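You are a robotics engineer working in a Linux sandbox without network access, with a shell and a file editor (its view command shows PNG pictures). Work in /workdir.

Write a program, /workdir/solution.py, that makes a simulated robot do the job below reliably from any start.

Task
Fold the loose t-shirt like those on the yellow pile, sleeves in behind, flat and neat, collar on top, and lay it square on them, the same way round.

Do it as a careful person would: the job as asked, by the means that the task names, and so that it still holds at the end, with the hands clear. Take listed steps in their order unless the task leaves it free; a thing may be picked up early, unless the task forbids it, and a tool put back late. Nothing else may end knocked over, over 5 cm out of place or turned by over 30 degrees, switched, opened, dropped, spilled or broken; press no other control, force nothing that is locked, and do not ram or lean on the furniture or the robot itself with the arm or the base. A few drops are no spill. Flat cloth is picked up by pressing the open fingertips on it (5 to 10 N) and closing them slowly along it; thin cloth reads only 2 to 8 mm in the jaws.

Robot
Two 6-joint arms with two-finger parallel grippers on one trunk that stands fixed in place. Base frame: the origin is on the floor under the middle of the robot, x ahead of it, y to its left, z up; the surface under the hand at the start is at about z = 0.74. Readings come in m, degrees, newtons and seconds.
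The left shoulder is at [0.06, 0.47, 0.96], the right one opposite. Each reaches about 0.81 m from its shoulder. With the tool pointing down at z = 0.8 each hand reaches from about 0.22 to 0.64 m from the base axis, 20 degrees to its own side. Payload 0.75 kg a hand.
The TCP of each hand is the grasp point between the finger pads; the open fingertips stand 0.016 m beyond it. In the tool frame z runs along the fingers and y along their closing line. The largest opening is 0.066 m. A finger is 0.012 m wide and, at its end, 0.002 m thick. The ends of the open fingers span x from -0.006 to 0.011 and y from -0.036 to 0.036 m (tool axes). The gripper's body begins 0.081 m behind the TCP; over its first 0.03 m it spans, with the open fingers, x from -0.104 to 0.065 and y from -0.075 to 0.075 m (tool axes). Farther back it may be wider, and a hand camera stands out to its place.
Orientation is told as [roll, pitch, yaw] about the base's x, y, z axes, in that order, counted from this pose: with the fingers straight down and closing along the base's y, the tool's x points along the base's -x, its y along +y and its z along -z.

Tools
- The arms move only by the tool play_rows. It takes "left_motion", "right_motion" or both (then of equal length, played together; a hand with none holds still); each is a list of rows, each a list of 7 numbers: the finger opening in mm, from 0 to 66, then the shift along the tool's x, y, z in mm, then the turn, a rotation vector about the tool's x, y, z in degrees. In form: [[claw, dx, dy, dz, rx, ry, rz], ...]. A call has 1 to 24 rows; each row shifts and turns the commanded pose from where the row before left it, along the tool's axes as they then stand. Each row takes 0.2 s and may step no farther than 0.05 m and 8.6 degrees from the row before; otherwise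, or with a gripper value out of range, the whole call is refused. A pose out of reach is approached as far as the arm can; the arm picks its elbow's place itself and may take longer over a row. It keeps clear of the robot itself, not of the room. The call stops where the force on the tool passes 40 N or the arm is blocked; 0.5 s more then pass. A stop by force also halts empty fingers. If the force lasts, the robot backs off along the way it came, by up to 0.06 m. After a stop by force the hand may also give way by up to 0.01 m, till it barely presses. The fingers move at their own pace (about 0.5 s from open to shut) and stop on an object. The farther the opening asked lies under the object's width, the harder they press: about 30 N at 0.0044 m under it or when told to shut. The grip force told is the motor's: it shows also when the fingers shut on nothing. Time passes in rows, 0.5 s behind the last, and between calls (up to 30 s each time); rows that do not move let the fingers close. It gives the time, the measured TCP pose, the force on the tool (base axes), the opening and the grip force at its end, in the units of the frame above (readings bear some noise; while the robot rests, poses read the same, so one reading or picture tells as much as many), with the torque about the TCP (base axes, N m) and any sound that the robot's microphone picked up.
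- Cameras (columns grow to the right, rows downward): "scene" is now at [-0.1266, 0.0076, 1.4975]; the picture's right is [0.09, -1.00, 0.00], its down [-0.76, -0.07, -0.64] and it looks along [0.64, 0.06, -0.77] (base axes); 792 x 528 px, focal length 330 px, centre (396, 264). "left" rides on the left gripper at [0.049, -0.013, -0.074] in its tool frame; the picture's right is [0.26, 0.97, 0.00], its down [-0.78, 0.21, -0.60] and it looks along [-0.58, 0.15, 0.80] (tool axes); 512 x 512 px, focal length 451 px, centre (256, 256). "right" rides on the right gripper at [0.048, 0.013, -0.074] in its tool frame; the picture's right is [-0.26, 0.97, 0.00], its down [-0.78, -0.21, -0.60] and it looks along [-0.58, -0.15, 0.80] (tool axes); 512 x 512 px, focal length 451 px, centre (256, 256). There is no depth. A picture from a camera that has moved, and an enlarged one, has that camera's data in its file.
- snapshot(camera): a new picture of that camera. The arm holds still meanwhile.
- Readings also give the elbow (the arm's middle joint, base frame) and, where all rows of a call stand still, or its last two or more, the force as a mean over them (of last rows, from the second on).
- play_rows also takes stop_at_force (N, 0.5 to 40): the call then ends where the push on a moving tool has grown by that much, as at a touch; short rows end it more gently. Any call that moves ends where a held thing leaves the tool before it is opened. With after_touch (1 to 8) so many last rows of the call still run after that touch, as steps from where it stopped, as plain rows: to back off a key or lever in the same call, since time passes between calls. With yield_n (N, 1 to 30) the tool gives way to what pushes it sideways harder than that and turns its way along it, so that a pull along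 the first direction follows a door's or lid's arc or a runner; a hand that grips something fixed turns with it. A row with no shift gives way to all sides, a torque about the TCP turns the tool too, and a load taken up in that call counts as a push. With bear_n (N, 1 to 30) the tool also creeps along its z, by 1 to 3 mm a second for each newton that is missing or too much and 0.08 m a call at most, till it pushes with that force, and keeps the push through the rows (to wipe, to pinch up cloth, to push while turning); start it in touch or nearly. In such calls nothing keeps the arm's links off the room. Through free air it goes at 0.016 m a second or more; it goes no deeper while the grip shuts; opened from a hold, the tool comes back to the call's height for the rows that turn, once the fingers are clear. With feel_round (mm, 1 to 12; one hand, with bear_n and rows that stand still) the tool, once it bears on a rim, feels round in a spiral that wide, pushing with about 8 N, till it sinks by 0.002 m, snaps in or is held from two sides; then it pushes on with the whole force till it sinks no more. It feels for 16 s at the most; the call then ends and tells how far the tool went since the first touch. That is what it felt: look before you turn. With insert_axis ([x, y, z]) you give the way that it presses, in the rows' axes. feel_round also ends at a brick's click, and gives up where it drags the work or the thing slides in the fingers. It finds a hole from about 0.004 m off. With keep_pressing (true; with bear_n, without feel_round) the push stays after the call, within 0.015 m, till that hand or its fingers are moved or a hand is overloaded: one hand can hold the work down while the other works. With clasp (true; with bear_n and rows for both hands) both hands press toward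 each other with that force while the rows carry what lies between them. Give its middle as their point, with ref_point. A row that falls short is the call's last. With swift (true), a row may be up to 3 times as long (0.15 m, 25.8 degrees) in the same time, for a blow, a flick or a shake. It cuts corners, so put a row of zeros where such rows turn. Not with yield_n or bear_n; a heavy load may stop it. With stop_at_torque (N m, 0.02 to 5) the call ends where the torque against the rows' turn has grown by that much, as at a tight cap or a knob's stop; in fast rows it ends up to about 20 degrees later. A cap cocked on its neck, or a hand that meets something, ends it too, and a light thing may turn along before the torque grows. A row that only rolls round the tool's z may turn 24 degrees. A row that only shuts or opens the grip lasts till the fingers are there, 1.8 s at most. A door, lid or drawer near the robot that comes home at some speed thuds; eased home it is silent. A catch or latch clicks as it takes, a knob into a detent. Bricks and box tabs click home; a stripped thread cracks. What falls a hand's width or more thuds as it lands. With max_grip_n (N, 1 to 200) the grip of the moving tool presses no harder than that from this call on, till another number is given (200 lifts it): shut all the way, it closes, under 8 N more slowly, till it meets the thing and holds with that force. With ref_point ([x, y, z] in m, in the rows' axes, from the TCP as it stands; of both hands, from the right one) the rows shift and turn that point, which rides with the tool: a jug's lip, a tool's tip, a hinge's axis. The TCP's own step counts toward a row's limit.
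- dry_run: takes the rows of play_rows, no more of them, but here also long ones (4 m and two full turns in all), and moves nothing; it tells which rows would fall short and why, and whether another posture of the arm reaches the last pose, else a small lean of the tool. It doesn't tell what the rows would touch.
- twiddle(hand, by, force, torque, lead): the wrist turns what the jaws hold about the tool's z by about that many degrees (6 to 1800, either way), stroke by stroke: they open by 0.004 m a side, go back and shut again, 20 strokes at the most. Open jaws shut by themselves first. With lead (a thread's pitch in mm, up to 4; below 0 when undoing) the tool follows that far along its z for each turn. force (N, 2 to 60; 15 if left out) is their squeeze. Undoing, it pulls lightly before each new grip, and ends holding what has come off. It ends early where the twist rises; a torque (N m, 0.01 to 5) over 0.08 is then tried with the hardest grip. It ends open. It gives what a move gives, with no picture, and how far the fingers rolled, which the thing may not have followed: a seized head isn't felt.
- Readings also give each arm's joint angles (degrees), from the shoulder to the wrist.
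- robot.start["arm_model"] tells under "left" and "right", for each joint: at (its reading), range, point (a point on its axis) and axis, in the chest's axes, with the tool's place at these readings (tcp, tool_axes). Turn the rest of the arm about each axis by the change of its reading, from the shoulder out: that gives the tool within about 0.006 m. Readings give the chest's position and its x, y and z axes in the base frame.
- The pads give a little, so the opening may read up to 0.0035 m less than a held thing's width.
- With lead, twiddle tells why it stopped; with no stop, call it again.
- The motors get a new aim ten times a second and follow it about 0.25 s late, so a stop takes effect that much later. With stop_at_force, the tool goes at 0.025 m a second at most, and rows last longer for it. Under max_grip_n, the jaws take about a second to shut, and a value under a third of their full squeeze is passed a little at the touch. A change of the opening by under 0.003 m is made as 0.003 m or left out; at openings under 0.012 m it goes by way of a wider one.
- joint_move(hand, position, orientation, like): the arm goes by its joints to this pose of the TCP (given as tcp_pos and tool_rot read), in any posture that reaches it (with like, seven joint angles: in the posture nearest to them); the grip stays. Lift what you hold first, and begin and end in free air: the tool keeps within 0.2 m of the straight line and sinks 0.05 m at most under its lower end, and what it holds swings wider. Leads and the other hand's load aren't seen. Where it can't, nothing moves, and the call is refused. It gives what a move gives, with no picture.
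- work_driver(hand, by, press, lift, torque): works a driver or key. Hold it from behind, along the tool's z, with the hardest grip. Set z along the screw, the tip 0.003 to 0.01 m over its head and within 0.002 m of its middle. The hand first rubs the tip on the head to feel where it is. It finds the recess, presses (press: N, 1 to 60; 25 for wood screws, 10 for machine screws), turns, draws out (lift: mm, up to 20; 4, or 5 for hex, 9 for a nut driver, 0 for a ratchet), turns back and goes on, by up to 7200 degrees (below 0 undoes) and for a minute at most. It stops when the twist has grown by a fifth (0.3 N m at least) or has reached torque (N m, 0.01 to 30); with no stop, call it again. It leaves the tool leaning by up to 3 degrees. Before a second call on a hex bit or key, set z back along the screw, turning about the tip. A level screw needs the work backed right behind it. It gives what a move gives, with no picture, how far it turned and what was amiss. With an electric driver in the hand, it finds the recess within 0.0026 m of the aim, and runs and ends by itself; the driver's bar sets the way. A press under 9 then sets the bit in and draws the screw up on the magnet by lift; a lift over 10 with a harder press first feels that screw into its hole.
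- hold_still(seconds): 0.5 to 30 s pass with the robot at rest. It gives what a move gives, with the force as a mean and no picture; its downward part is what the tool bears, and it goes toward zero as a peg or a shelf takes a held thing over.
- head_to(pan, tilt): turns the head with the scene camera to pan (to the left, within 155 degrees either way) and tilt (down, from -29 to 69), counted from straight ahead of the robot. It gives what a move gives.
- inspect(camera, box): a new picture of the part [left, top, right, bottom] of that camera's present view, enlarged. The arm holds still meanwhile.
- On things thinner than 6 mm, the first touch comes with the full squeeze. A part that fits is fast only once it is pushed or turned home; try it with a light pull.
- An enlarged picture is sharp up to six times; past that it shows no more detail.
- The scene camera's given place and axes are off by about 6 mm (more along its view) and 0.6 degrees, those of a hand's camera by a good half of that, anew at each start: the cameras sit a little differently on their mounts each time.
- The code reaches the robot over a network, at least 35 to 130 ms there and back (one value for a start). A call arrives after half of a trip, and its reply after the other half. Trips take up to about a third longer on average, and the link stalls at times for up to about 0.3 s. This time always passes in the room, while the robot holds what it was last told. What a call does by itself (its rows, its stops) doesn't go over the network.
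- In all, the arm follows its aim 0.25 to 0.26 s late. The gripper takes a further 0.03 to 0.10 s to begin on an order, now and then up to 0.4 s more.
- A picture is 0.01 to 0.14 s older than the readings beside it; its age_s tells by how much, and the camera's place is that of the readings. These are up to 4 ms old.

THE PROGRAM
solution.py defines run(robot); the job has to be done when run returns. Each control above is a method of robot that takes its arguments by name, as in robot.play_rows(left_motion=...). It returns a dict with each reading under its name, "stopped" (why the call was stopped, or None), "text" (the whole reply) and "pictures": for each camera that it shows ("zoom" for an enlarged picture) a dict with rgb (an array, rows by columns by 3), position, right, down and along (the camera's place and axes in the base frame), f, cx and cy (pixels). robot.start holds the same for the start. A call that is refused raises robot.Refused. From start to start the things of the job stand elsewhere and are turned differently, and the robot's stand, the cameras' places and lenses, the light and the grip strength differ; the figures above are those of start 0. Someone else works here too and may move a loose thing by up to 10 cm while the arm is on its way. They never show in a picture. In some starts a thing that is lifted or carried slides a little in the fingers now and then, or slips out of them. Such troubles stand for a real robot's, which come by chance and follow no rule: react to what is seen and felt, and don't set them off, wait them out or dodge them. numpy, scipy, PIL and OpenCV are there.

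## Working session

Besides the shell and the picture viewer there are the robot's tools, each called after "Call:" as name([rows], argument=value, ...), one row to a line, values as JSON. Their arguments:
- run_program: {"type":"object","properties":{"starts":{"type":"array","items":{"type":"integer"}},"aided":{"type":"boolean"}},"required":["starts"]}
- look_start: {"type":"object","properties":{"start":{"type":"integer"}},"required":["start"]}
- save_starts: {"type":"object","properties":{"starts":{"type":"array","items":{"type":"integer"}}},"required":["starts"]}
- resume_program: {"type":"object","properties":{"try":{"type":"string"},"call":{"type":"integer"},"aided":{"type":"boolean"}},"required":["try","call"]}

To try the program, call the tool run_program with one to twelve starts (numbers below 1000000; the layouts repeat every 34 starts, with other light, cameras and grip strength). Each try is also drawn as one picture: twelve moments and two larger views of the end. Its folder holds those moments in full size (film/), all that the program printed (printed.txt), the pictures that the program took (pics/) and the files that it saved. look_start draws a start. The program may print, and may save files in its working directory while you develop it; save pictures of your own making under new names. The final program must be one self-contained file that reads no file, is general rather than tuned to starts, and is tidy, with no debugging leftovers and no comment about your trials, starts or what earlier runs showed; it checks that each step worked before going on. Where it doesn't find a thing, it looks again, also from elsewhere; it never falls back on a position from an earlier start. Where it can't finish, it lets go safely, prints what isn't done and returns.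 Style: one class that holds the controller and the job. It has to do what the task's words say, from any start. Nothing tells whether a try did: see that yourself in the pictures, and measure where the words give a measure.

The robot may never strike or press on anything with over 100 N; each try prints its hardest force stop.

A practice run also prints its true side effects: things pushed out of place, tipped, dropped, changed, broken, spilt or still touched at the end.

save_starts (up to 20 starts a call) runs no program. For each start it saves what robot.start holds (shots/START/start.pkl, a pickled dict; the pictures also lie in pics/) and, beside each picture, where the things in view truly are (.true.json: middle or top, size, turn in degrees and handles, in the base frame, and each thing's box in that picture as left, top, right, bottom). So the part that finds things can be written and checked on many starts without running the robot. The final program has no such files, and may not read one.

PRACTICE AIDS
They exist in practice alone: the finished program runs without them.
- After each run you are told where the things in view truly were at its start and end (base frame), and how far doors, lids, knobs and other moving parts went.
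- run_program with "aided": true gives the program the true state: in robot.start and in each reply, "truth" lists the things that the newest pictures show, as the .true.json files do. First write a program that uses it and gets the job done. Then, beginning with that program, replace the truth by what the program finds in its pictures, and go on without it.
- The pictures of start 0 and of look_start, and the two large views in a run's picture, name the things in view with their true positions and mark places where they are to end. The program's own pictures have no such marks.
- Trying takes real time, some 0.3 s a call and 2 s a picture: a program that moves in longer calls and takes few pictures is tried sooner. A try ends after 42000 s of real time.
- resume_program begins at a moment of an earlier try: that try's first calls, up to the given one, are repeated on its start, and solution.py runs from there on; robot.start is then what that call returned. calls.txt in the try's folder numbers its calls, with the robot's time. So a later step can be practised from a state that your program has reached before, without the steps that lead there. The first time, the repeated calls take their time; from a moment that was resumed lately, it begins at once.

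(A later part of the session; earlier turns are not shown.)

Call:
run_program(starts=[9,12,14,16,17,19,11,13,18,10,15,8], aided=true)

```text
start 9: the program ran to its end; ended at 245 s after 176 calls; force stops 0; side effects: none; picture: runs/011_start9/film.png
truly, at the start (base frame, m): loose t-shirt middle [0.479, 0.049, 0.742], its own corners (two of the hem, then the upper outer ends) [[0.263, -0.138, 0.742], [0.234, 0.194, 0.742], [0.572, 0.31, 0.743], [0.616, -0.193, 0.743]], the middle of its top edge [0.681, 0.066, 0.742], 100% lying open; folded t-shirt middle [0.433, 0.446, 0.792], turned -80.0 degrees; folded t-shirt middle [0.44, 0.445, 0.771], turned -79.0 degrees; folded t-shirt middle [0.444, 0.452, 0.75], turned -81.0 degrees
truly, at the end (base frame, m): loose t-shirt middle [0.421, 0.451, 0.813], its own corners (two of the hem, then the upper outer ends) [[0.457, 0.508, 0.81], [0.484, 0.435, 0.811], [0.504, 0.442, 0.803], [0.496, 0.517, 0.803]], the middle of its top edge [0.545, 0.464, 0.804], 33% lying open; folded t-shirt middle [0.435, 0.453, 0.792], turned -76.0 degrees; folded t-shirt middle [0.442, 0.45, 0.771], turned -74.0 degrees; watch strap box middle [0.328, -0.442, 0.748], turned -86.0 degrees; folded t-shirt middle [0.447, 0.455, 0.75], turned -74.0 degrees; earphone box middle [0.428, -0.442, 0.748], turned -95.0 degrees; kraft mailer left inner wall middle [0.343, -0.587, 0.741], turned to 0.0 degrees (shut 90.0, open 0.0)
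truly, parts that move: kraft mailer left inner wall turns from 90 (shut) to 0 (open) degrees: 0 at the start, 0 to 0 on the way, 0 at the end; kraft mailer left wall top turns from 90 (shut) to 0 (open) degrees: 0 at the start, 0 to 0 on the way, 0 at the end

start 12: the program ran to its end; ended at 284 s after 186 calls; force stops 0; side effects: none; picture: runs/011_start12/film.png
truly, at the start (base frame, m): loose t-shirt middle [0.479, 0.049, 0.742], its own corners (two of the hem, then the upper outer ends) [[0.263, -0.138, 0.742], [0.234, 0.194, 0.742], [0.572, 0.31, 0.743], [0.616, -0.193, 0.743]], the middle of its top edge [0.681, 0.066, 0.742], 100% lying open; watch strap box middle [0.328, -0.442, 0.748], turned -86.0 degrees; earphone box middle [0.428, -0.442, 0.748], turned -95.0 degrees
truly, at the end (base frame, m): loose t-shirt middle [0.489, 0.508, 0.814], its own corners (two of the hem, then the upper outer ends) [[0.559, 0.55, 0.812], [0.563, 0.498, 0.817], [0.519, 0.526, 0.819], [0.518, 0.574, 0.811]], the middle of its top edge [0.604, 0.515, 0.804], 29% lying open; watch strap box middle [0.328, -0.442, 0.748], turned -86.0 degrees; folded t-shirt middle [0.504, 0.516, 0.792], turned -85.0 degrees; earphone box middle [0.428, -0.442, 0.748], turned -95.0 degrees; folded t-shirt middle [0.51, 0.514, 0.771], turned -84.0 degrees; folded t-shirt middle [0.513, 0.511, 0.75], turned -86.0 degrees; kraft mailer left inner wall middle [0.343, -0.587, 0.741], turned to 0.0 degrees (shut 90.0, open 0.0)
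truly, parts that move: kraft mailer left inner wall turns from 90 (shut) to 0 (open) degrees: 0 at the start, 0 to 0 on the way, 0 at the end; kraft mailer left wall top turns from 90 (shut) to 0 (open) degrees: 0 at the start, 0 to 0 on the way, 0 at the end

start 14: the program ran to its end; ended at 292 s after 196 calls; force stops 0; side effects: none; picture: runs/011_start14/film.png
truly, at the start (base frame, m): loose t-shirt middle [0.479, 0.049, 0.742], its own corners (two of the hem, then the upper outer ends) [[0.263, -0.138, 0.742], [0.234, 0.194, 0.742], [0.572, 0.31, 0.743], [0.616, -0.193, 0.743]], the middle of its top edge [0.681, 0.066, 0.742], 100% lying open; folded t-shirt middle [0.424, 0.467, 0.792], turned -88.0 degrees; folded t-shirt middle [0.43, 0.462, 0.771], turned -87.0 degrees; folded t-shirt middle [0.435, 0.466, 0.75], turned -90.0 degrees
truly, at the end (base frame, m): loose t-shirt middle [0.413, 0.465, 0.813], its own corners (two of the hem, then the upper outer ends) [[0.458, 0.497, 0.81], [0.462, 0.445, 0.813], [0.472, 0.483, 0.812], [0.465, 0.447, 0.812]], the middle of its top edge [0.543, 0.479, 0.804], 33% lying open; folded t-shirt middle [0.427, 0.472, 0.792], turned -86.0 degrees; folded t-shirt middle [0.433, 0.47, 0.771], turned -84.0 degrees; folded t-shirt middle [0.438, 0.466, 0.75], turned -84.0 degrees; watch strap box middle [0.328, -0.442, 0.748], turned -86.0 degrees; earphone box middle [0.428, -0.442, 0.748], turned -95.0 degrees; kraft mailer left inner wall middle [0.343, -0.587, 0.741], turned to 0.0 degrees (shut 90.0, open 0.0)
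truly, parts that move: kraft mailer left inner wall turns from 90 (shut) to 0 (open) degrees: 0 at the start, 0 to 0 on the way, 0 at the end; kraft mailer left wall top turns from 90 (shut) to 0 (open) degrees: 0 at the start, 0 to 0 on the way, 0 at the end

start 16: the program ran to its end; ended at 283 s after 194 calls; force stops 0; side effects: none; picture: runs/011_start16/film.png
truly, at the start (base frame, m): loose t-shirt middle [0.479, 0.049, 0.742], its own corners (two of the hem, then the upper outer ends) [[0.263, -0.138, 0.742], [0.234, 0.194, 0.742], [0.572, 0.31, 0.743], [0.616, -0.193, 0.743]], the middle of its top edge [0.681, 0.066, 0.742], 100% lying open; folded t-shirt middle [0.48, 0.451, 0.792], turned -77.0 degrees; folded t-shirt middle [0.487, 0.449, 0.771], turned -76.0 degrees; folded t-shirt middle [0.491, 0.457, 0.75], turned -78.0 degrees; watch strap box middle [0.328, -0.442, 0.748], turned -86.0 degrees; earphone box middle [0.428, -0.442, 0.748], turned -95.0 degrees
truly, at the end (base frame, m): loose t-shirt middle [0.47, 0.461, 0.815], its own corners (two of the hem, then the upper outer ends) [[0.532, 0.511, 0.812], [0.541, 0.463, 0.812], [0.546, 0.379, 0.803], [0.452, 0.573, 0.798]], the middle of its top edge [0.568, 0.511, 0.804], 29% lying open; folded t-shirt middle [0.477, 0.464, 0.792], turned -75.0 degrees; watch strap box middle [0.328, -0.442, 0.748], turned -86.0 degrees; folded t-shirt middle [0.484, 0.461, 0.771], turned -73.0 degrees; earphone box middle [0.428, -0.442, 0.748], turned -95.0 degrees; folded t-shirt middle [0.488, 0.463, 0.75], turned -76.0 degrees; kraft mailer left inner wall middle [0.343, -0.587, 0.741], turned to 0.0 degrees (shut 90.0, open 0.0); kraft mailer left wall top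 middle [0.343, -0.618, 0.741], turned to 0.0 degrees (shut 90.0, open 0.0)
truly, parts that move: kraft mailer left inner wall turns from 90 (shut) to 0 (open) degrees: 0 at the start, 0 to 0 on the way, 0 at the end; kraft mailer left wall top turns from 90 (shut) to 0 (open) degrees: 0 at the start, 0 to 0 on the way, 0 at the end

start 17: the program ran to its end; ended at 317 s after 219 calls; force stops 2, the hardest at 45 N; side effects: none; picture: runs/011_start17/film.png
truly, at the start (base frame, m): loose t-shirt middle [0.479, 0.049, 0.742], its own corners (two of the hem, then the upper outer ends) [[0.263, -0.138, 0.742], [0.234, 0.194, 0.742], [0.572, 0.31, 0.743], [0.616, -0.193, 0.743]], the middle of its top edge [0.681, 0.066, 0.742], 100% lying open; folded t-shirt middle [0.386, 0.476, 0.792], turned -89.0 degrees; folded t-shirt middle [0.393, 0.47, 0.771], turned -88.0 degrees; folded t-shirt middle [0.395, 0.475, 0.75], turned -91.0 degrees
truly, at the end (base frame, m): loose t-shirt middle [0.392, 0.471, 0.814], its own corners (two of the hem, then the upper outer ends) [[0.469, 0.492, 0.815], [0.458, 0.486, 0.811], [0.481, 0.474, 0.81], [0.383, 0.574, 0.801]], the middle of its top edge [0.505, 0.494, 0.804], 29% lying open; folded t-shirt middle [0.404, 0.477, 0.792], turned -85.0 degrees; folded t-shirt middle [0.411, 0.477, 0.771], turned -84.0 degrees; folded t-shirt middle [0.414, 0.478, 0.75], turned -86.0 degrees; watch strap box middle [0.328, -0.442, 0.748], turned -86.0 degrees; earphone box middle [0.428, -0.442, 0.748], turned -95.0 degrees; kraft mailer left inner wall middle [0.343, -0.587, 0.741], turned to 0.0 degrees (shut 90.0, open 0.0); kraft mailer left wall top middle [0.343, -0.618, 0.741], turned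 to 0.0 degrees (shut 90.0, open 0.0)
truly, parts that move: kraft mailer left inner wall turns from 90 (shut) to 0 (open) degrees: 0 at the start, 0 to 0 on the way, 0 at the end; kraft mailer left wall top turns from 90 (shut) to 0 (open) degrees: 0 at the start, 0 to 0 on the way, 0 at the end

start 19: the program ran to its end; ended at 263 s after 188 calls; force stops 0; side effects: none; picture: runs/011_start19/film.png
truly, at the start (base frame, m): loose t-shirt middle [0.479, 0.049, 0.742], its own corners (two of the hem, then the upper outer ends) [[0.263, -0.138, 0.742], [0.234, 0.194, 0.742], [0.572, 0.31, 0.743], [0.616, -0.193, 0.743]], the middle of its top edge [0.681, 0.066, 0.742], 100% lying open; folded t-shirt middle [0.501, 0.451, 0.792], turned -68.0 degrees; folded t-shirt middle [0.507, 0.443, 0.771], turned -67.0 degrees; folded t-shirt middle [0.51, 0.453, 0.75], turned -69.0 degrees; watch strap box middle [0.328, -0.442, 0.748], turned -86.0 degrees; earphone box middle [0.428, -0.442, 0.748], turned -95.0 degrees
truly, at the end (base frame, m): loose t-shirt middle [0.5, 0.456, 0.807], its own corners (two of the hem, then the upper outer ends) [[0.521, 0.521, 0.811], [0.531, 0.449, 0.812], [0.594, 0.44, 0.805], [0.577, 0.509, 0.803]], the middle of its top edge [0.616, 0.487, 0.773], 36% lying open; watch strap box middle [0.328, -0.442, 0.748], turned -86.0 degrees; folded t-shirt middle [0.49, 0.467, 0.792], turned -69.0 degrees; earphone box middle [0.428, -0.442, 0.748], turned -95.0 degrees; folded t-shirt middle [0.496, 0.46, 0.771], turned -67.0 degrees; folded t-shirt middle [0.502, 0.461, 0.75], turned -71.0 degrees; kraft mailer left inner wall middle [0.343, -0.587, 0.741], turned to 0.0 degrees (shut 90.0, open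 0.0); kraft mailer left wall top middle [0.343, -0.618, 0.741], turned to 0.0 degrees (shut 90.0, open 0.0)
truly, parts that move: kraft mailer left inner wall turns from 90 (shut) to 0 (open) degrees: 0 at the start, 0 to 0 on the way, 0 at the end; kraft mailer left wall top turns from 90 (shut) to 0 (open) degrees: 0 at the start, 0 to 0 on the way, 0 at the end

start 11: the program ran to its end; ended at 274 s after 183 calls; force stops 0; side effects: none; picture: runs/011_start11/film.png
truly, at the start (base frame, m): loose t-shirt middle [0.479, 0.049, 0.742], its own corners (two of the hem, then the upper outer ends) [[0.263, -0.137, 0.742], [0.234, 0.194, 0.742], [0.572, 0.31, 0.743], [0.616, -0.193, 0.743]], the middle of its top edge [0.681, 0.066, 0.742], 100% lying open; watch strap box middle [0.328, -0.442, 0.748], turned -86.0 degrees; earphone box middle [0.428, -0.442, 0.748], turned -95.0 degrees
truly, at the end (base frame, m): loose t-shirt middle [0.454, 0.509, 0.813], its own corners (two of the hem, then the upper outer ends) [[0.52, 0.546, 0.811], [0.53, 0.489, 0.815], [0.503, 0.518, 0.807], [0.476, 0.617, 0.814]], the middle of its top edge [0.569, 0.51, 0.804], 31% lying open; folded t-shirt middle [0.467, 0.515, 0.792], turned -87.0 degrees; watch strap box middle [0.328, -0.442, 0.748], turned -86.0 degrees; folded t-shirt middle [0.474, 0.512, 0.771], turned -86.0 degrees; earphone box middle [0.428, -0.442, 0.748], turned -95.0 degrees; folded t-shirt middle [0.477, 0.512, 0.75], turned -88.0 degrees; kraft mailer left inner wall middle [0.343, -0.587, 0.741], turned to 0.0 degrees (shut 90.0, open 0.0); kraft mailer left wall top middle [0.343, -0.618, 0.741], turned to 0.0 degrees (shut 90.0, open 0.0)
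truly, parts that move: kraft mailer left inner wall turns from 90 (shut) to 0 (open) degrees: 0 at the start, 0 to 0 on the way, 0 at the end; kraft mailer left wall top turns from 90 (shut) to 0 (open) degrees: 0 at the start, 0 to 0 on the way, 0 at the end

start 13: the program ran to its end; ended at 255 s after 186 calls; force stops 0; side effects: none; picture: runs/011_start13/film.png
truly, at the start (base frame, m): loose t-shirt middle [0.479, 0.049, 0.742], its own corners (two of the hem, then the upper outer ends) [[0.263, -0.138, 0.742], [0.234, 0.194, 0.742], [0.572, 0.31, 0.743], [0.616, -0.193, 0.743]], the middle of its top edge [0.681, 0.066, 0.742], 100% lying open; folded t-shirt middle [0.435, 0.473, 0.792], turned -89.0 degrees; folded t-shirt middle [0.441, 0.468, 0.771], turned -88.0 degrees; folded t-shirt middle [0.444, 0.472, 0.75], turned -91.0 degrees; watch strap box middle [0.328, -0.442, 0.748], turned -86.0 degrees; earphone box middle [0.428, -0.442, 0.748], turned -95.0 degrees
truly, at the end (base frame, m): loose t-shirt middle [0.417, 0.464, 0.814], its own corners (two of the hem, then the upper outer ends) [[0.488, 0.523, 0.811], [0.5, 0.44, 0.815], [0.477, 0.4, 0.811], [0.425, 0.544, 0.816]], the middle of its top edge [0.531, 0.457, 0.804], 31% lying open; folded t-shirt middle [0.436, 0.477, 0.792], turned -87.0 degrees; folded t-shirt middle [0.442, 0.474, 0.771], turned -86.0 degrees; watch strap box middle [0.328, -0.442, 0.748], turned -86.0 degrees; folded t-shirt middle [0.446, 0.476, 0.75], turned -87.0 degrees; earphone box middle [0.428, -0.442, 0.748], turned -95.0 degrees; kraft mailer left inner wall middle [0.343, -0.587, 0.741], turned to 0.0 degrees (shut 90.0, open 0.0); kraft mailer left wall top middle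 [0.343, -0.618, 0.741], turned to 0.0 degrees (shut 90.0, open 0.0)
truly, parts that move: kraft mailer left inner wall turns from 90 (shut) to 0 (open) degrees: 0 at the start, 0 to 0 on the way, 0 at the end; kraft mailer left wall top turns from 90 (shut) to 0 (open) degrees: 0 at the start, 0 to 0 on the way, 0 at the end

start 18: the program ran to its end; ended at 251 s after 174 calls; force stops 0; side effects: none; picture: runs/011_start18/film.png
truly, at the start (base frame, m): loose t-shirt middle [0.479, 0.049, 0.742], its own corners (two of the hem, then the upper outer ends) [[0.263, -0.137, 0.742], [0.234, 0.194, 0.742], [0.572, 0.31, 0.743], [0.616, -0.193, 0.743]], the middle of its top edge [0.681, 0.066, 0.742], 100% lying open; folded t-shirt middle [0.41, 0.449, 0.792], turned -107.0 degrees; folded t-shirt middle [0.411, 0.438, 0.771], turned -106.0 degrees; folded t-shirt middle [0.417, 0.444, 0.75], turned -108.0 degrees; watch strap box middle [0.328, -0.442, 0.748], turned -86.0 degrees; earphone box middle [0.428, -0.442, 0.748], turned -95.0 degrees
truly, at the end (base frame, m): loose t-shirt middle [0.381, 0.469, 0.811], its own corners (two of the hem, then the upper outer ends) [[0.42, 0.529, 0.81], [0.417, 0.482, 0.811], [0.436, 0.461, 0.814], [0.47, 0.446, 0.803]], the middle of its top edge [0.501, 0.4, 0.804], 35% lying open; folded t-shirt middle [0.403, 0.468, 0.792], turned -100.0 degrees; folded t-shirt middle [0.405, 0.455, 0.771], turned -99.0 degrees; watch strap box middle [0.328, -0.442, 0.748], turned -86.0 degrees; folded t-shirt middle [0.408, 0.458, 0.75], turned -101.0 degrees; earphone box middle [0.428, -0.442, 0.748], turned -95.0 degrees; kraft mailer left inner wall middle [0.343, -0.587, 0.741],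 turned to 0.0 degrees (shut 90.0, open 0.0); kraft mailer left wall top middle [0.343, -0.618, 0.741], turned to 0.0 degrees (shut 90.0, open 0.0)
truly, parts that move: kraft mailer left inner wall turns from 90 (shut) to 0 (open) degrees: 0 at the start, 0 to 0 on the way, 0 at the end; kraft mailer left wall top turns from 90 (shut) to 0 (open) degrees: 0 at the start, 0 to 0 on the way, 0 at the end

start 10: the program ran to its end; ended at 291 s after 185 calls; force stops 1, the hardest at 40 N; side effects: none; picture: runs/011_start10/film.png
truly, at the start (base frame, m): loose t-shirt middle [0.479, 0.049, 0.742], its own corners (two of the hem, then the upper outer ends) [[0.263, -0.138, 0.742], [0.234, 0.194, 0.742], [0.572, 0.31, 0.743], [0.616, -0.193, 0.743]], the middle of its top edge [0.681, 0.066, 0.742], 100% lying open; folded t-shirt middle [0.405, 0.447, 0.792], turned -65.0 degrees; folded t-shirt middle [0.411, 0.438, 0.771], turned -64.0 degrees; folded t-shirt middle [0.413, 0.447, 0.75], turned -67.0 degrees; watch strap box middle [0.328, -0.442, 0.748], turned -86.0 degrees
truly, at the end (base frame, m): loose t-shirt middle [0.398, 0.447, 0.814], its own corners (two of the hem, then the upper outer ends) [[0.416, 0.508, 0.811], [0.447, 0.447, 0.81], [0.483, 0.453, 0.805], [0.389, 0.544, 0.814]], the middle of its top edge [0.508, 0.516, 0.8], 32% lying open; folded t-shirt middle [0.407, 0.455, 0.792], turned -58.0 degrees; folded t-shirt middle [0.412, 0.448, 0.771], turned -57.0 degrees; folded t-shirt middle [0.413, 0.455, 0.75], turned -56.0 degrees; watch strap box middle [0.328, -0.442, 0.748], turned -86.0 degrees; earphone box middle [0.428, -0.442, 0.748], turned -95.0 degrees; kraft mailer left inner wall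 middle [0.343, -0.587, 0.741], turned to 0.0 degrees (shut 90.0, open 0.0); kraft mailer left wall top middle [0.343, -0.618, 0.741], turned to 0.0 degrees (shut 90.0, open 0.0)
truly, parts that move: kraft mailer left inner wall turns from 90 (shut) to 0 (open) degrees: 0 at the start, 0 to 0 on the way, 0 at the end; kraft mailer left wall top turns from 90 (shut) to 0 (open) degrees: 0 at the start, 0 to 0 on the way, 0 at the end

start 15: the program ran to its end; ended at 263 s after 179 calls; force stops 0; side effects: none; picture: runs/011_start15/film.png
truly, at the start (base frame, m): loose t-shirt middle [0.479, 0.049, 0.742], its own corners (two of the hem, then the upper outer ends) [[0.263, -0.137, 0.742], [0.234, 0.194, 0.742], [0.572, 0.31, 0.743], [0.616, -0.193, 0.743]], the middle of its top edge [0.681, 0.066, 0.742], 100% lying open; folded t-shirt middle [0.396, 0.439, 0.792], turned -75.0 degrees; folded t-shirt middle [0.402, 0.436, 0.771], turned -74.0 degrees; folded t-shirt middle [0.406, 0.445, 0.75], turned -76.0 degrees
truly, at the end (base frame, m): loose t-shirt middle [0.4, 0.44, 0.807], its own corners (two of the hem, then the upper outer ends) [[0.397, 0.518, 0.81], [0.437, 0.435, 0.813], [0.478, 0.416, 0.809], [0.498, 0.497, 0.806]], the middle of its top edge [0.525, 0.442, 0.772], 35% lying open; folded t-shirt middle [0.391, 0.467, 0.792], turned -72.0 degrees; folded t-shirt middle [0.398, 0.461, 0.771], turned -71.0 degrees; folded t-shirt middle [0.402, 0.464, 0.75], turned -74.0 degrees; watch strap box middle [0.328, -0.442, 0.748], turned -86.0 degrees; earphone box middle [0.428, -0.442, 0.748], turned -95.0 degrees; kraft mailer left inner wall middle [0.343, -0.587, 0.741], turned to 0.0 degrees (shut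 90.0, open 0.0); kraft mailer left wall top middle [0.343, -0.618, 0.741], turned to 0.0 degrees (shut 90.0, open 0.0)
truly, parts that move: kraft mailer left inner wall turns from 90 (shut) to 0 (open) degrees: 0 at the start, 0 to 0 on the way, 0 at the end; kraft mailer left wall top turns from 90 (shut) to 0 (open) degrees: 0 at the start, 0 to 0 on the way, 0 at the end

start 8: the program ran to its end; ended at 215 s after 126 calls; force stops 0; side effects: none; picture: runs/011_start8/film.png
truly, at the start (base frame, m): loose t-shirt middle [0.479, 0.049, 0.742], its own corners (two of the hem, then the upper outer ends) [[0.263, -0.137, 0.742], [0.234, 0.194, 0.742], [0.572, 0.31, 0.743], [0.616, -0.193, 0.743]], the middle of its top edge [0.681, 0.066, 0.742], 100% lying open; folded t-shirt middle [0.478, 0.449, 0.792], turned -75.0 degrees; folded t-shirt middle [0.484, 0.445, 0.771], turned -74.0 degrees; folded t-shirt middle [0.488, 0.455, 0.75], turned -77.0 degrees; earphone box middle [0.428, -0.442, 0.748], turned -95.0 degrees; watch strap box middle [0.328, -0.442, 0.748], turned -86.0 degrees
truly, at the end (base frame, m): loose t-shirt middle [0.471, -0.005, 0.746], its own corners (two of the hem, then the upper outer ends) [[0.687, 0.01, 0.751], [0.682, -0.064, 0.756], [0.356, 0.034, 0.751], [0.333, 0.052, 0.764]], the middle of its top edge [0.274, 0.004, 0.742], 59% lying open; watch strap box middle [0.328, -0.442, 0.748], turned -86.0 degrees; folded t-shirt middle [0.478, 0.449, 0.792], turned -75.0 degrees; folded t-shirt middle [0.484, 0.445, 0.771], turned -74.0 degrees; earphone box middle [0.428, -0.442, 0.748], turned -95.0 degrees; folded t-shirt middle [0.488, 0.455, 0.75], turned -77.0 degrees; kraft mailer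 left inner wall middle [0.343, -0.587, 0.741], turned to 0.0 degrees (shut 90.0, open 0.0); kraft mailer left wall top middle [0.343, -0.618, 0.741], turned to 0.0 degrees (shut 90.0, open 0.0)
truly, parts that move: kraft mailer left inner wall turns from 90 (shut) to 0 (open) degrees: 0 at the start, 0 to 0 on the way, 0 at the end; kraft mailer left wall top turns from 90 (shut) to 0 (open) degrees: 0 at the start, 0 to 0 on the way, 0 at the end
Not done: the shirt is not folded and on its pile, as the shirt does not slide to where the hands can work on it.
```

```bash
cd /workdir/dev; cat rows.py | head -40; for s in 8 9 10 11 12 13 14 15 16 17 18 19; do echo "== $s"; grep -E "SETBACK|Traceback|Error|corners|widest|excess|push|force" ../runs/011_start$s/log.txt | grep -v truth | cut -c1-110 | tr '\n' ';'; echo; done
```

```text
"""rows.py run size starts(comma) name[:index]@x,y,z,r ...  : raw crops, one row a start"""
import glob,pickle,sys,numpy as np,cv2
from show import *
from core import project
run,size=sys.argv[1],int(sys.argv[2]); ims=[];names=[]; cols=len(sys.argv[4:])
if sys.argv[-1].isdigit(): cols=int(sys.argv.pop())
for s in sys.argv[3].split(','):
    fs=sorted(glob.glob(f'/workdir/runs/{run}_start{s}/v*.pkl'),key=lambda f:int(f.split('/')[-1][1:].split('_')[0]))
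    for a in sys.argv[4:]:
        n,_,c=a.partition('@'); n,_,i=n.partition(':')
        try: f=[f for f in fs if f.endswith('_'+n+'.pkl')][int(i or 0)]
        except IndexError: ims.append(np.zeros((50,50,3),np.uint8)); names.append(''); continue
        d=pickle.load(open(f,'rb')); p=d['pic']; im=p['rgb']
        if c:
            c=[float(x) for x in c.split(',')]
            if len(c)==1: c=[t for t in d['truth'] if 'loose' in t['name']][0]['centre']+c
            u,v=project(p,c[:3]).astype(int); r=int(c[3]*p['f']/np.linalg.norm(p['position']-c[:3])); im=np.pad(im,((r,r),(r,r),(0,0)))[v:v+2*r,u:u+2*r]
        ims.append(bright(im)); names.append(f"{s} {f.split('/')[-1][:-4]}")
sheet(ims,names,cols,size,'a.png')
== 8
excess [3.1 9.7];excess [3.1 2.7];excess [ 3.3 -0.7];excess [ 3.1 -1.1];excess [ 1.603 -1.923];widest 0.12043274865683898;excess None;widest 0.14316637310456856;SETBACK the shirt does not slide to where the hands can work on it;SETBACK the shirt does not slide to where the hands can work on it;SETBACK the shirt does not slide to where the hands can work on it;SETBACK the shirt does not slide to where the hands can work on it;
== 9
excess [10.8  6.9];excess [7.  6.3];excess [ 0.3 -3.9];widest 0.11299626701906071;excess None;widest 0.12655394530285416;corners [-198.8   96.8] [-194.7  -96. ] 44 39;push [-0.088 -0.44  -8.942] 0.224 -23.8;pushed right [7.3 7.6] -2.1 [ 0.008 -2.052];push [ -0.026  -0.22  -34.82 ] 0.111 24.1;pushed left [ 4.6 -3.4] -3.8 [-0.  -3.8];push [  0.008  -0.118 -14.467] 0.118 18.5;pushed left [0.6 5.7] -0.9 [ 0.  -4.7];push [0.003 0.005 3.091] -0.005 -2.0;
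== 10
excess [11.6  0.4];excess [7.5 1.4];excess [2.828 1.031];widest 0.11505742914369306;excess [12.1 11.1];excess [8.1 0.3];excess [ 3.2 -2.5];excess [ 0.3 -3.1];widest 0.12654357836139932;corners [-204.    92.3] [-207.7  -86.4] 40 43;  #137 n=1 l:[0.411 0.444 0.796] e=[ 6 -2 11] F=[-2 -1  7] g=61.5 ['stopped in row 1 (left hand): the force on;push [ -0.057  -0.43  -26.555] 0.217 -22.5;pushed right [8.6 4.9] -1.9 [ 0.005 -1.916];push [  0.006  -0.22  -50.936] 0.11 32.2;pushed left [10.5 11.8] -3.0 [ 0. -3.];push [  0.036  -0.101 -21.781] 0.107 25.8;pushed left [ -3.3 -14.3] -2.8 [-0.  -5.8];push [ 0.013 -0.013  1.249] 0.017 2.8;pushed left [-1.511  1.266] 0.9 [-0.  -4.9];push [0.004 0.003 4.872] -0.001 -0.6;
== 11
excess [ 0.2 10.4];excess [0.994 2.575];widest 0.1215188321158112;excess [-0.6 11.3];excess [-1.139  0.323];widest 0.12242754395339236;corners [-203.5   89.8] [-204.2  -84.9] 42 41;push [-0.128 -0.505  8.523] 0.26 -33.7;pushed right [ 4.3 -8.8] 1.3 [-0.009  1.306];push [ -0.075  -0.264 -23.915] 0.137 11.7;pushed left [2.272 1.18 ] -1.3 [ 0.001 -1.317];push [ -0.021  -0.136 -13.487] 0.138 16.6;pushed left [-1.2  3.6] 0.3 [ 0.005 -1.043];push [-0.001  0.003  3.404] -0.003 -1.2;
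== 12
excess [ 9.9 15.3];excess [5.3 0.6];excess [4.7 0.8];excess [ 2.305 -0.831];widest 0.1192672336280238;excess [15.9  7.3];excess [ 9.1 -0.9];excess [ 0.6 -5.5];widest 0.11894061679195342;corners [-208.3   89.2] [-203.6  -92.1] 48 40;push [-0.163 -0.498 -1.62 ] 0.262 -28.1;pushed right [4.  3.4] -0.9 [ 0.003 -0.865];push [ -0.09   -0.276 -27.464] 0.145 10.7;pushed left [ 7.8 11.4] -2.5 [ 0.011 -2.492];push [ -0.018  -0.137 -19.303] 0.138 23.3;pushed left [ 0.6 -5.5] -0.9 [ 0.  -3.4];push [ 0.008 -0.008  3.083] 0.008 0.9;pushed left [-1.289 -0.593] 0.2 [ 0.  -3.2];push [ 0.006 -0.001  4.22 ] 0.001 -0.2;
== 13
excess [ 8.6 10.3];excess [ 2.957 -0.711];widest 0.1145668618732156;excess None;widest 0.12761757670305704;corners [-195.5   99.7] [-197.1  -95.5] 40 42;push [-0.093 -0.458  1.909] 0.234 -20.4;pushed right [10.8 -8.4] -0.1 [-0.008 -0.06 ];push [ -0.042  -0.242 -18.575] 0.123 13.7;pushed left [1.5 7.4] 0.5 [0.007 0.479];push [-0.009 -0.116 -4.365] 0.116 5.6;pushed left [-1.123  0.168] 1.8 [0.008 2.245];push [-0.001  0.     3.001] -0.0 -0.0;
== 14
excess [13.2  8.1];excess [ 7.3 -2.3];excess [ 3.7 -1.9];excess [-0.635 -1.57 ];widest 0.10746178416473635;excess [20.7 12.1];excess [18.4  2.7];excess [ 5.1 -1.1];excess [ 0.7 -4.3];widest 0.11626483267885172;corners [-210.1   85. ] [-207.6  -83.6] 44 41;push [-0.069 -0.461  6.371] 0.233 -23.6;pushed right [ 9.7 -0.9] -3.5 [-0.  -3.5];push [ -0.032  -0.235 -20.658] 0.119 18.4;pushed left [11.4  4.8] -5.1 [ 0.  -5.1];push [ 0.006 -0.116 -7.326] 0.115 11.3;pushed left [-8.7 -3.6] 0.5 [ 0.  -4.6];push [ 0.004 -0.005  4.478] 0.005 -0.5;
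== 15
excess [0.3 8.7];excess [1.201 1.104];widest 0.120576152108819;excess None;widest 0.13937173331373418;corners [-194.9  106.9] [-204.9  -97.9] 41 48;push [ -0.069  -0.385 -18.551] 0.196 -18.8;pushed right [-7.9 18.1] -1.5 [ 0.018 -1.504];push [ -0.019  -0.177 -38.862] 0.089 19.7;pushed left [-2.2 16.6] -3.2 [ 0.  -3.2];push [  0.005  -0.075 -22.404] 0.075 25.7;pushed left [ -4.9 -14.5] 2.5 [ 0.002 -0.779];push [-0.001 -0.016  5.753] 0.015 -6.1;pushed left [ 4.3 12. ] -5.3 [ 0.  -6.1];push [-0.003  0.011 -5.703] -0.012 1.7;
== 16
excess [7.8 4.8];excess [7.6 3.5];excess [5.9 0.3];excess [-2.  -6.7];widest 0.11280760915940422;excess [19.  14.2];excess [14.5  4.4];excess [ 4.3 -4.9];excess [-0.4 -4.3];widest 0.12006445009337333;corners [-203.2   87.5] [-203.5  -86.4] 43 41;push [-0.115 -0.435  3.533] 0.225 -57.3;pushed right [12.2 -3.8] -0.0 [-0.004 -0.019];push [ -0.057  -0.237 -53.743] 0.122 31.4;pushed left [4.5 6.6] -2.7 [ 0.007 -2.743];push [  0.003  -0.124 -25.134] 0.124 29.1;pushed left [-3.1 -8.6] 0.4 [-0.002 -2.327];push [ 0.001 -0.01   4.416] 0.01 -4.2;pushed left [-0.2  9.2] 2.0 [ 0.007 -0.319];push [-0.003  0.009  2.232] -0.009 -3.7;
== 17
SETBACK the shirt does not slide to where the hands can work on it;excess [19.  19.1];excess [ 7.9 11.3];excess [-0.6  5.1];excess [-1.186 -2.47 ];widest 0.0998874279775028;excess [30.5 10.4];excess [16.9 17. ];excess [10.1  6.9];excess [4.2 5.2];excess [-6.5 18.8];widest 0.1143207899426903;corners [-203.2   87.1] [-186.9 -101.7] 54 49;  #104 n=5 l:[0.304 0.068 0.75 ] e=[ 1 -4 13] F=[-3  3  6] g=62.3 r:[ 0.324 -0.081  0.753] e=[ 2  3 17] F=[-3 ;push [-0.046 -0.465  1.37 ] 0.233 -8.5;  #200 n=24 r:[ 0.336 -0.095  0.753] e=[   4 -197 -143] F=[-2 -3  6] g=63.0 ['stopped in row 5 (right hand): t;pushed right [  17.  -232.4] 8.4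 [-0.  8.];push [-0.046 -0.464  1.239] 0.233 -8.3;pushed right [ 8.  23.2] -6.1 [0.    1.916];push [ -0.012  -0.211 -13.185] 0.106 17.8;pushed left [15.   8.8] -7.8 [ 0.  -7.8];push [ 0.014 -0.097 -3.186] 0.096 7.2;pushed left [-1.741 -2.149] 0.5 [ 0.  -7.3];push [ 0.016 -0.003  4.51 ] 0.003 -0.5;
== 18
excess [8.1 7.4];excess [6.1 8.3];excess [ 0.  -4.9];widest 0.10669288202529784;excess None;widest 0.13194453919927204;corners [-196.9   99.6] [-207.3  -92.2] 39 53;push [-0.073 -0.433 16.507] 0.22 -3.2;pushed right [26.9  3.6] -8.5 [ 0. -8.];push [-0.025 -0.214  4.823] 0.108 20.2;pushed left [ 0.9 18. ] -1.9 [ 0.018 -1.868];push [-0.015 -0.089 23.119] 0.091 -25.0;pushed left [-15.3  12.8] 7.9 [0.  6.1];push [-0.009  0.017  6.01 ] -0.013 -5.1;
== 19
excess [7.2 6.1];excess [8.6 0.8];excess [ 5.9 -0.8];excess [ 0.317 -0.693];widest 0.11552867126229711;excess None;widest 0.1446054050010377;corners [-190.5  114.2] [-200.4 -110.8] 41 48;push [ -0.155  -0.443 -16.752] 0.235 -56.3;pushed right [11.1  7.4] 0.5 [0.007 0.493];push [ -0.064  -0.249 -69.052] 0.129 32.1;pushed left [ 1.9 10. ] -2.7 [ 0.01  -2.715];push [  0.007  -0.132 -39.672] 0.132 42.9;pushed left [-11.  -19.5] -0.2 [-0.01  -2.928];push [-0.002 -0.025  3.033] 0.023 -7.0;pushed left [ 0.2 12.7] -2.6 [ 0.  -5.6];push [-0.014  0.008 -6.643] -0.012 2.6;
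```

```bash
cd /workdir/dev; python3 rows.py 011 300 9,10,11,12,13,14 Llook:0@0.16 Plook:0@0.16 Plook:-1@0.17 6 && echo ok
```

```text
ok
```

View /workdir/view/a.png

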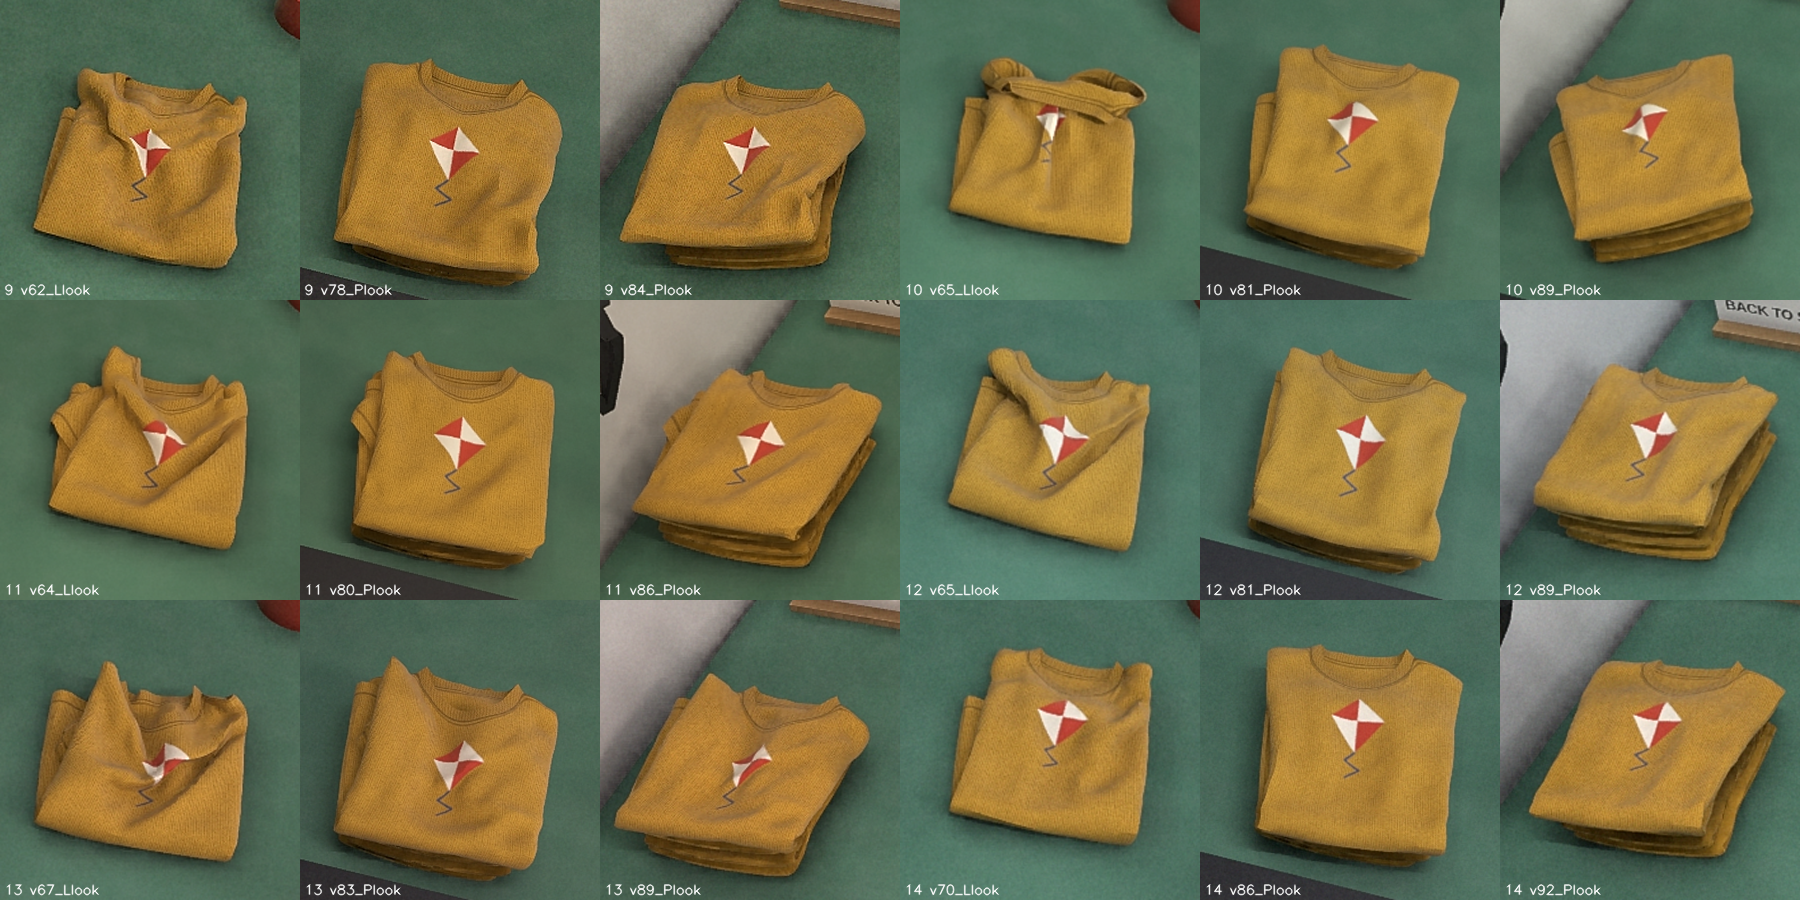

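```bash
cd /workdir/dev; python3 rows.py 011 300 15,16,17,18,19,8 Llook:0@0.16 Plook:0@0.16 Plook:-1@0.17 6 && echo ok; python3 t15.py 011 | sed 's/\. */ /g' | grep -v "Llook -1"; cat t15.py
```

```text
ok
9 Llook 0 top 42 corners [-112 91 ] [-104 -91 ] [112 -91 ] [108 88 ] own [40 38 ] [ 45 -37 ] [ 72 -36 ] [79 35 ] neck [123 -4 ] 3
9 Plook 0 top 104 corners [-121 103 ] [-117 -88 ] [  77 -116 ] [104 100 ] own [34 48 ] [ 42 -30 ] [ 63 -28 ] [75 47 ] neck [108 -17 ] 3
9 Plook -1 top 102 corners [-122 101 ] [-117 -92 ] [  84 -110 ] [103 101 ] own [35 48 ] [ 43 -29 ] [ 64 -27 ] [75 47 ] neck [109 -16 ] 3
10 Llook 0 top 62 corners [-95 87 ] [-91 -87 ] [ 87 -78 ] [95 87 ] own [59 36 ] [ 51 -25 ] [ 85 -38 ] [45 77 ] neck [48 11 ] 3
10 Plook 0 top 93 corners [-120 83 ] [-116 -92 ] [ 108 -108 ] [105 93 ] own [36 40 ] [ 30 -28 ] [ 64 -43 ] [32 85 ] neck [118 -1 ] 3
10 Plook -1 top 93 corners [-123 82 ] [-117 -92 ] [ 108 -108 ] [104 93 ] own [36 40 ] [ 30 -28 ] [ 63 -42 ] [32 85 ] neck [118 -2 ] 3
11 Llook 0 top 39 corners [-109 90 ] [-109 -90 ] [101 -84 ] [109 63 ] own [55 32 ] [ 56 -21 ] [32 8 ] [ 10 107 ] neck [101 -5 ] 3
11 Plook 0 top 92 corners [-116 81 ] [-118 -90 ] [  94 -111 ] [101 77 ] own [55 27 ] [ 61 -30 ] [36 1 ] [ 16 101 ] neck [102 -11 ] 3
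11 Plook -1 top 92 corners [-117 80 ] [-116 -92 ] [  95 -110 ] [100 78 ] own [55 28 ] [ 62 -29 ] [36 1 ] [ 14 101 ] neck [102 -10 ] 3
12 Llook 0 top 50 corners [-102 89 ] [-105 -89 ] [105 -89 ] [88 89 ] own [62 24 ] [ 60 -26 ] [9 7 ] [27 52 ] neck [102 8 ] 3
12 Plook 0 top 94 corners [-114 -99 ] [  88 -111 ] [95 87 ] [-117 78 ] own [58 29 ] [ 57 -22 ] [17 8 ] [19 56 ] neck [101 -9 ] 3
12 Plook -1 top 94 corners [-118 80 ] [-116 -97 ] [  85 -113 ] [95 86 ] own [58 29 ] [ 57 -23 ] [16 9 ] [19 57 ] neck [100 -10 ] 3
13 Llook 0 top 48 corners [-92 92 ] [-96 -98 ] [ 96 -98 ] [85 98 ] own [74 39 ] [ 73 -41 ] [ 53 -75 ] [17 66 ] neck [111 -15 ] 3
13 Plook 0 top 100 corners [-120 85 ] [-114 -102 ] [  73 -122 ] [ 61 101 ] own [56 42 ] [ 61 -41 ] [ 36 -80 ] [-6 67 ] neck [ 94 -25 ] 3
13 Plook -1 top 100 corners [-121 83 ] [-112 -106 ] [  72 -121 ] [ 59 102 ] own [54 43 ] [ 62 -40 ] [ 37 -79 ] [-7 67 ] neck [ 94 -25 ] 3
14 Llook 0 top 37 corners [-121 89 ] [-103 -89 ] [119 -78 ] [121 89 ] own [34 37 ] [ 38 -21 ] [29 25 ] [ 24 -19 ] neck [126 -0 ] 3
14 Plook 0 top 94 corners [-130 78 ] [-117 -96 ] [ 104 -115 ] [101 106 ] own [33 23 ] [ 32 -30 ] [46 9 ] [ 37 -27 ] neck [116 -0 ] 3
14 Plook -1 top 94 corners [-130 77 ] [-117 -96 ] [ 104 -115 ] [101 104 ] own [33 23 ] [ 33 -29 ] [46 8 ] [ 36 -28 ] neck [116 -1 ] 3
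15 Llook 0 top 49 corners [-93 106 ] [-93 -92 ] [  93 -106 ] [ 89 103 ] own [41 67 ] [ 50 -20 ] [ 50 -14 ] [85 0 ] neck [ 40 -21 ] 3
15 Plook 0 top 96 corners [-120 -102 ] [  95 -104 ] [120 104 ] [-120 95 ] own [ 8 64 ] [ 28 -23 ] [ 60 -45 ] [101 21 ] neck [117 -33 ] 0
15 Plook -1 top 96 corners [-96 88 ] [-118 -107 ] [  92 -136 ] [131 77 ] own [21 47 ] [ 34 -45 ] [ 67 -75 ] [111 -5 ] neck [120 -65 ] 3
16 Llook 0 top 39 corners [-104 84 ] [-100 -91 ] [104 -92 ] [104 92 ] own [65 28 ] [ 60 -21 ] [  35 -101 ] [ 11 111 ] neck [103 3 ] 3
16 Plook 0 top 95 corners [-113 77 ] [-102 -99 ] [106 -94 ] [ 84 111 ] own [65 31 ] [ 60 -18 ] [  44 -100 ] [  5 111 ] neck [100 21 ] 3
16 Plook -1 top 95 corners [-114 75 ] [-100 -100 ] [107 -94 ] [ 84 112 ] own [65 31 ] [ 62 -18 ] [  45 -100 ] [  4 112 ] neck [100 22 ] 3
17 Llook 0 top 34 corners [-101 92 ] [-101 -78 ] [ 101 -101 ] [101 101 ] own [69 28 ] [58 21 ] [88 12 ] [ -8 114 ] neck [114 20 ] 3
17 Plook 0 top 95 corners [-111 74 ] [-105 -96 ] [  90 -119 ] [90 94 ] own [65 10 ] [54 4 ] [ 76 -10 ] [-13 97 ] neck [102 8 ] 3
17 Plook -1 top 93 corners [-113 73 ] [-106 -97 ] [  90 -119 ] [91 94 ] own [66 9 ] [55 4 ] [ 76 -10 ] [-12 98 ] neck [102 8 ] 3
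18 Llook 0 top 41 corners [-112 94 ] [-112 -94 ] [112 -78 ] [108 91 ] own [29 63 ] [27 8 ] [-2 -6 ] [ 54 -16 ] neck [106 -3 ] 3
18 Plook 0 top 97 corners [-134 -79 ] [  82 -124 ] [114 86 ] [-116 100 ] own [ 5 63 ] [11 16 ] [34 -0 ] [70 -9 ] neck [109 -49 ] 3
18 Plook -1 top 94 corners [-136 -79 ] [ 110 -105 ] [115 84 ] [-114 102 ] own [ 6 63 ] [11 16 ] [34 -1 ] [ 70 -10 ] neck [108 -50 ] 3
19 Llook 0 top 59 corners [-97 108 ] [ -83 -102 ] [  79 -108 ] [ 97 108 ] own [48 63 ] [44 -7 ] [90 -6 ] [99 2 ] neck [33 9 ] 3
19 Plook 0 top 95 corners [-99 96 ] [-107 -113 ] [ 105 -135 ] [121 108 ] own [48 40 ] [ 32 -29 ] [ 89 -60 ] [97 8 ] neck [127 -23 ] 3
19 Plook -1 top 96 corners [-98 97 ] [-107 -113 ] [ 103 -131 ] [121 104 ] own [48 39 ] [ 32 -31 ] [ 87 -62 ] [96 8 ] neck [125 -26 ] 3
from core import *; from lib import *
np.set_printoptions(precision=0,suppress=True,linewidth=250)
run=sys.argv[1]
for s in starts(run):
    for n,i in (('Llook',0),('Llook',-1),('Plook',0),('Plook',-1)):
        L=get(run,s,n)
        if not L: continue
        T=load(L[i])['truth']; t=[t for t in T if 'loose' in t['name']]
        if not t: continue
        t=t[0]; C=np.array(t['corners']); P=[p for p in T if p['name']=='folded t-shirt']
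        if n=='Plook' and P:
            p=max(P,key=lambda p:p['centre'][2]); fr=np.r_[p['centre'][:2],p['yaw']+90]; fr[2]=(fr[2]+90)%180-90
        else:
            (c,(w,h),a)=cv2.minAreaRect((1000*C[:,:2]).astype(np.float32)); fr=np.r_[np.array(c)/1000,(a+45)%90-45]
        uv=1000*local(fr,C)
        print(s,n,i,'top',round(1000*(t['top_z']-.741)),'corners',*uv,'own',*1000*local(fr,np.array(t['own_corners'])),'neck',1000*local(fr,np.array(t['neck'])), len(P))
t=load(get(run,starts(run)[0],'Plook')[0])['truth']; print([x for x in t if 'shirt' in x['name']][:2])Traceback (most recent call last):
  File "/workdir/dev/t15.py", line 17, in <module>
    t=load(get(run,starts(run)[0],'Plook')[0])['truth']; print([x for x in t if 'shirt' in x['name']][:2])
           ~~~~~~~~~~~~~~~~~~~~~~~~~~~~~~~^^^
IndexError: list index out of range
```

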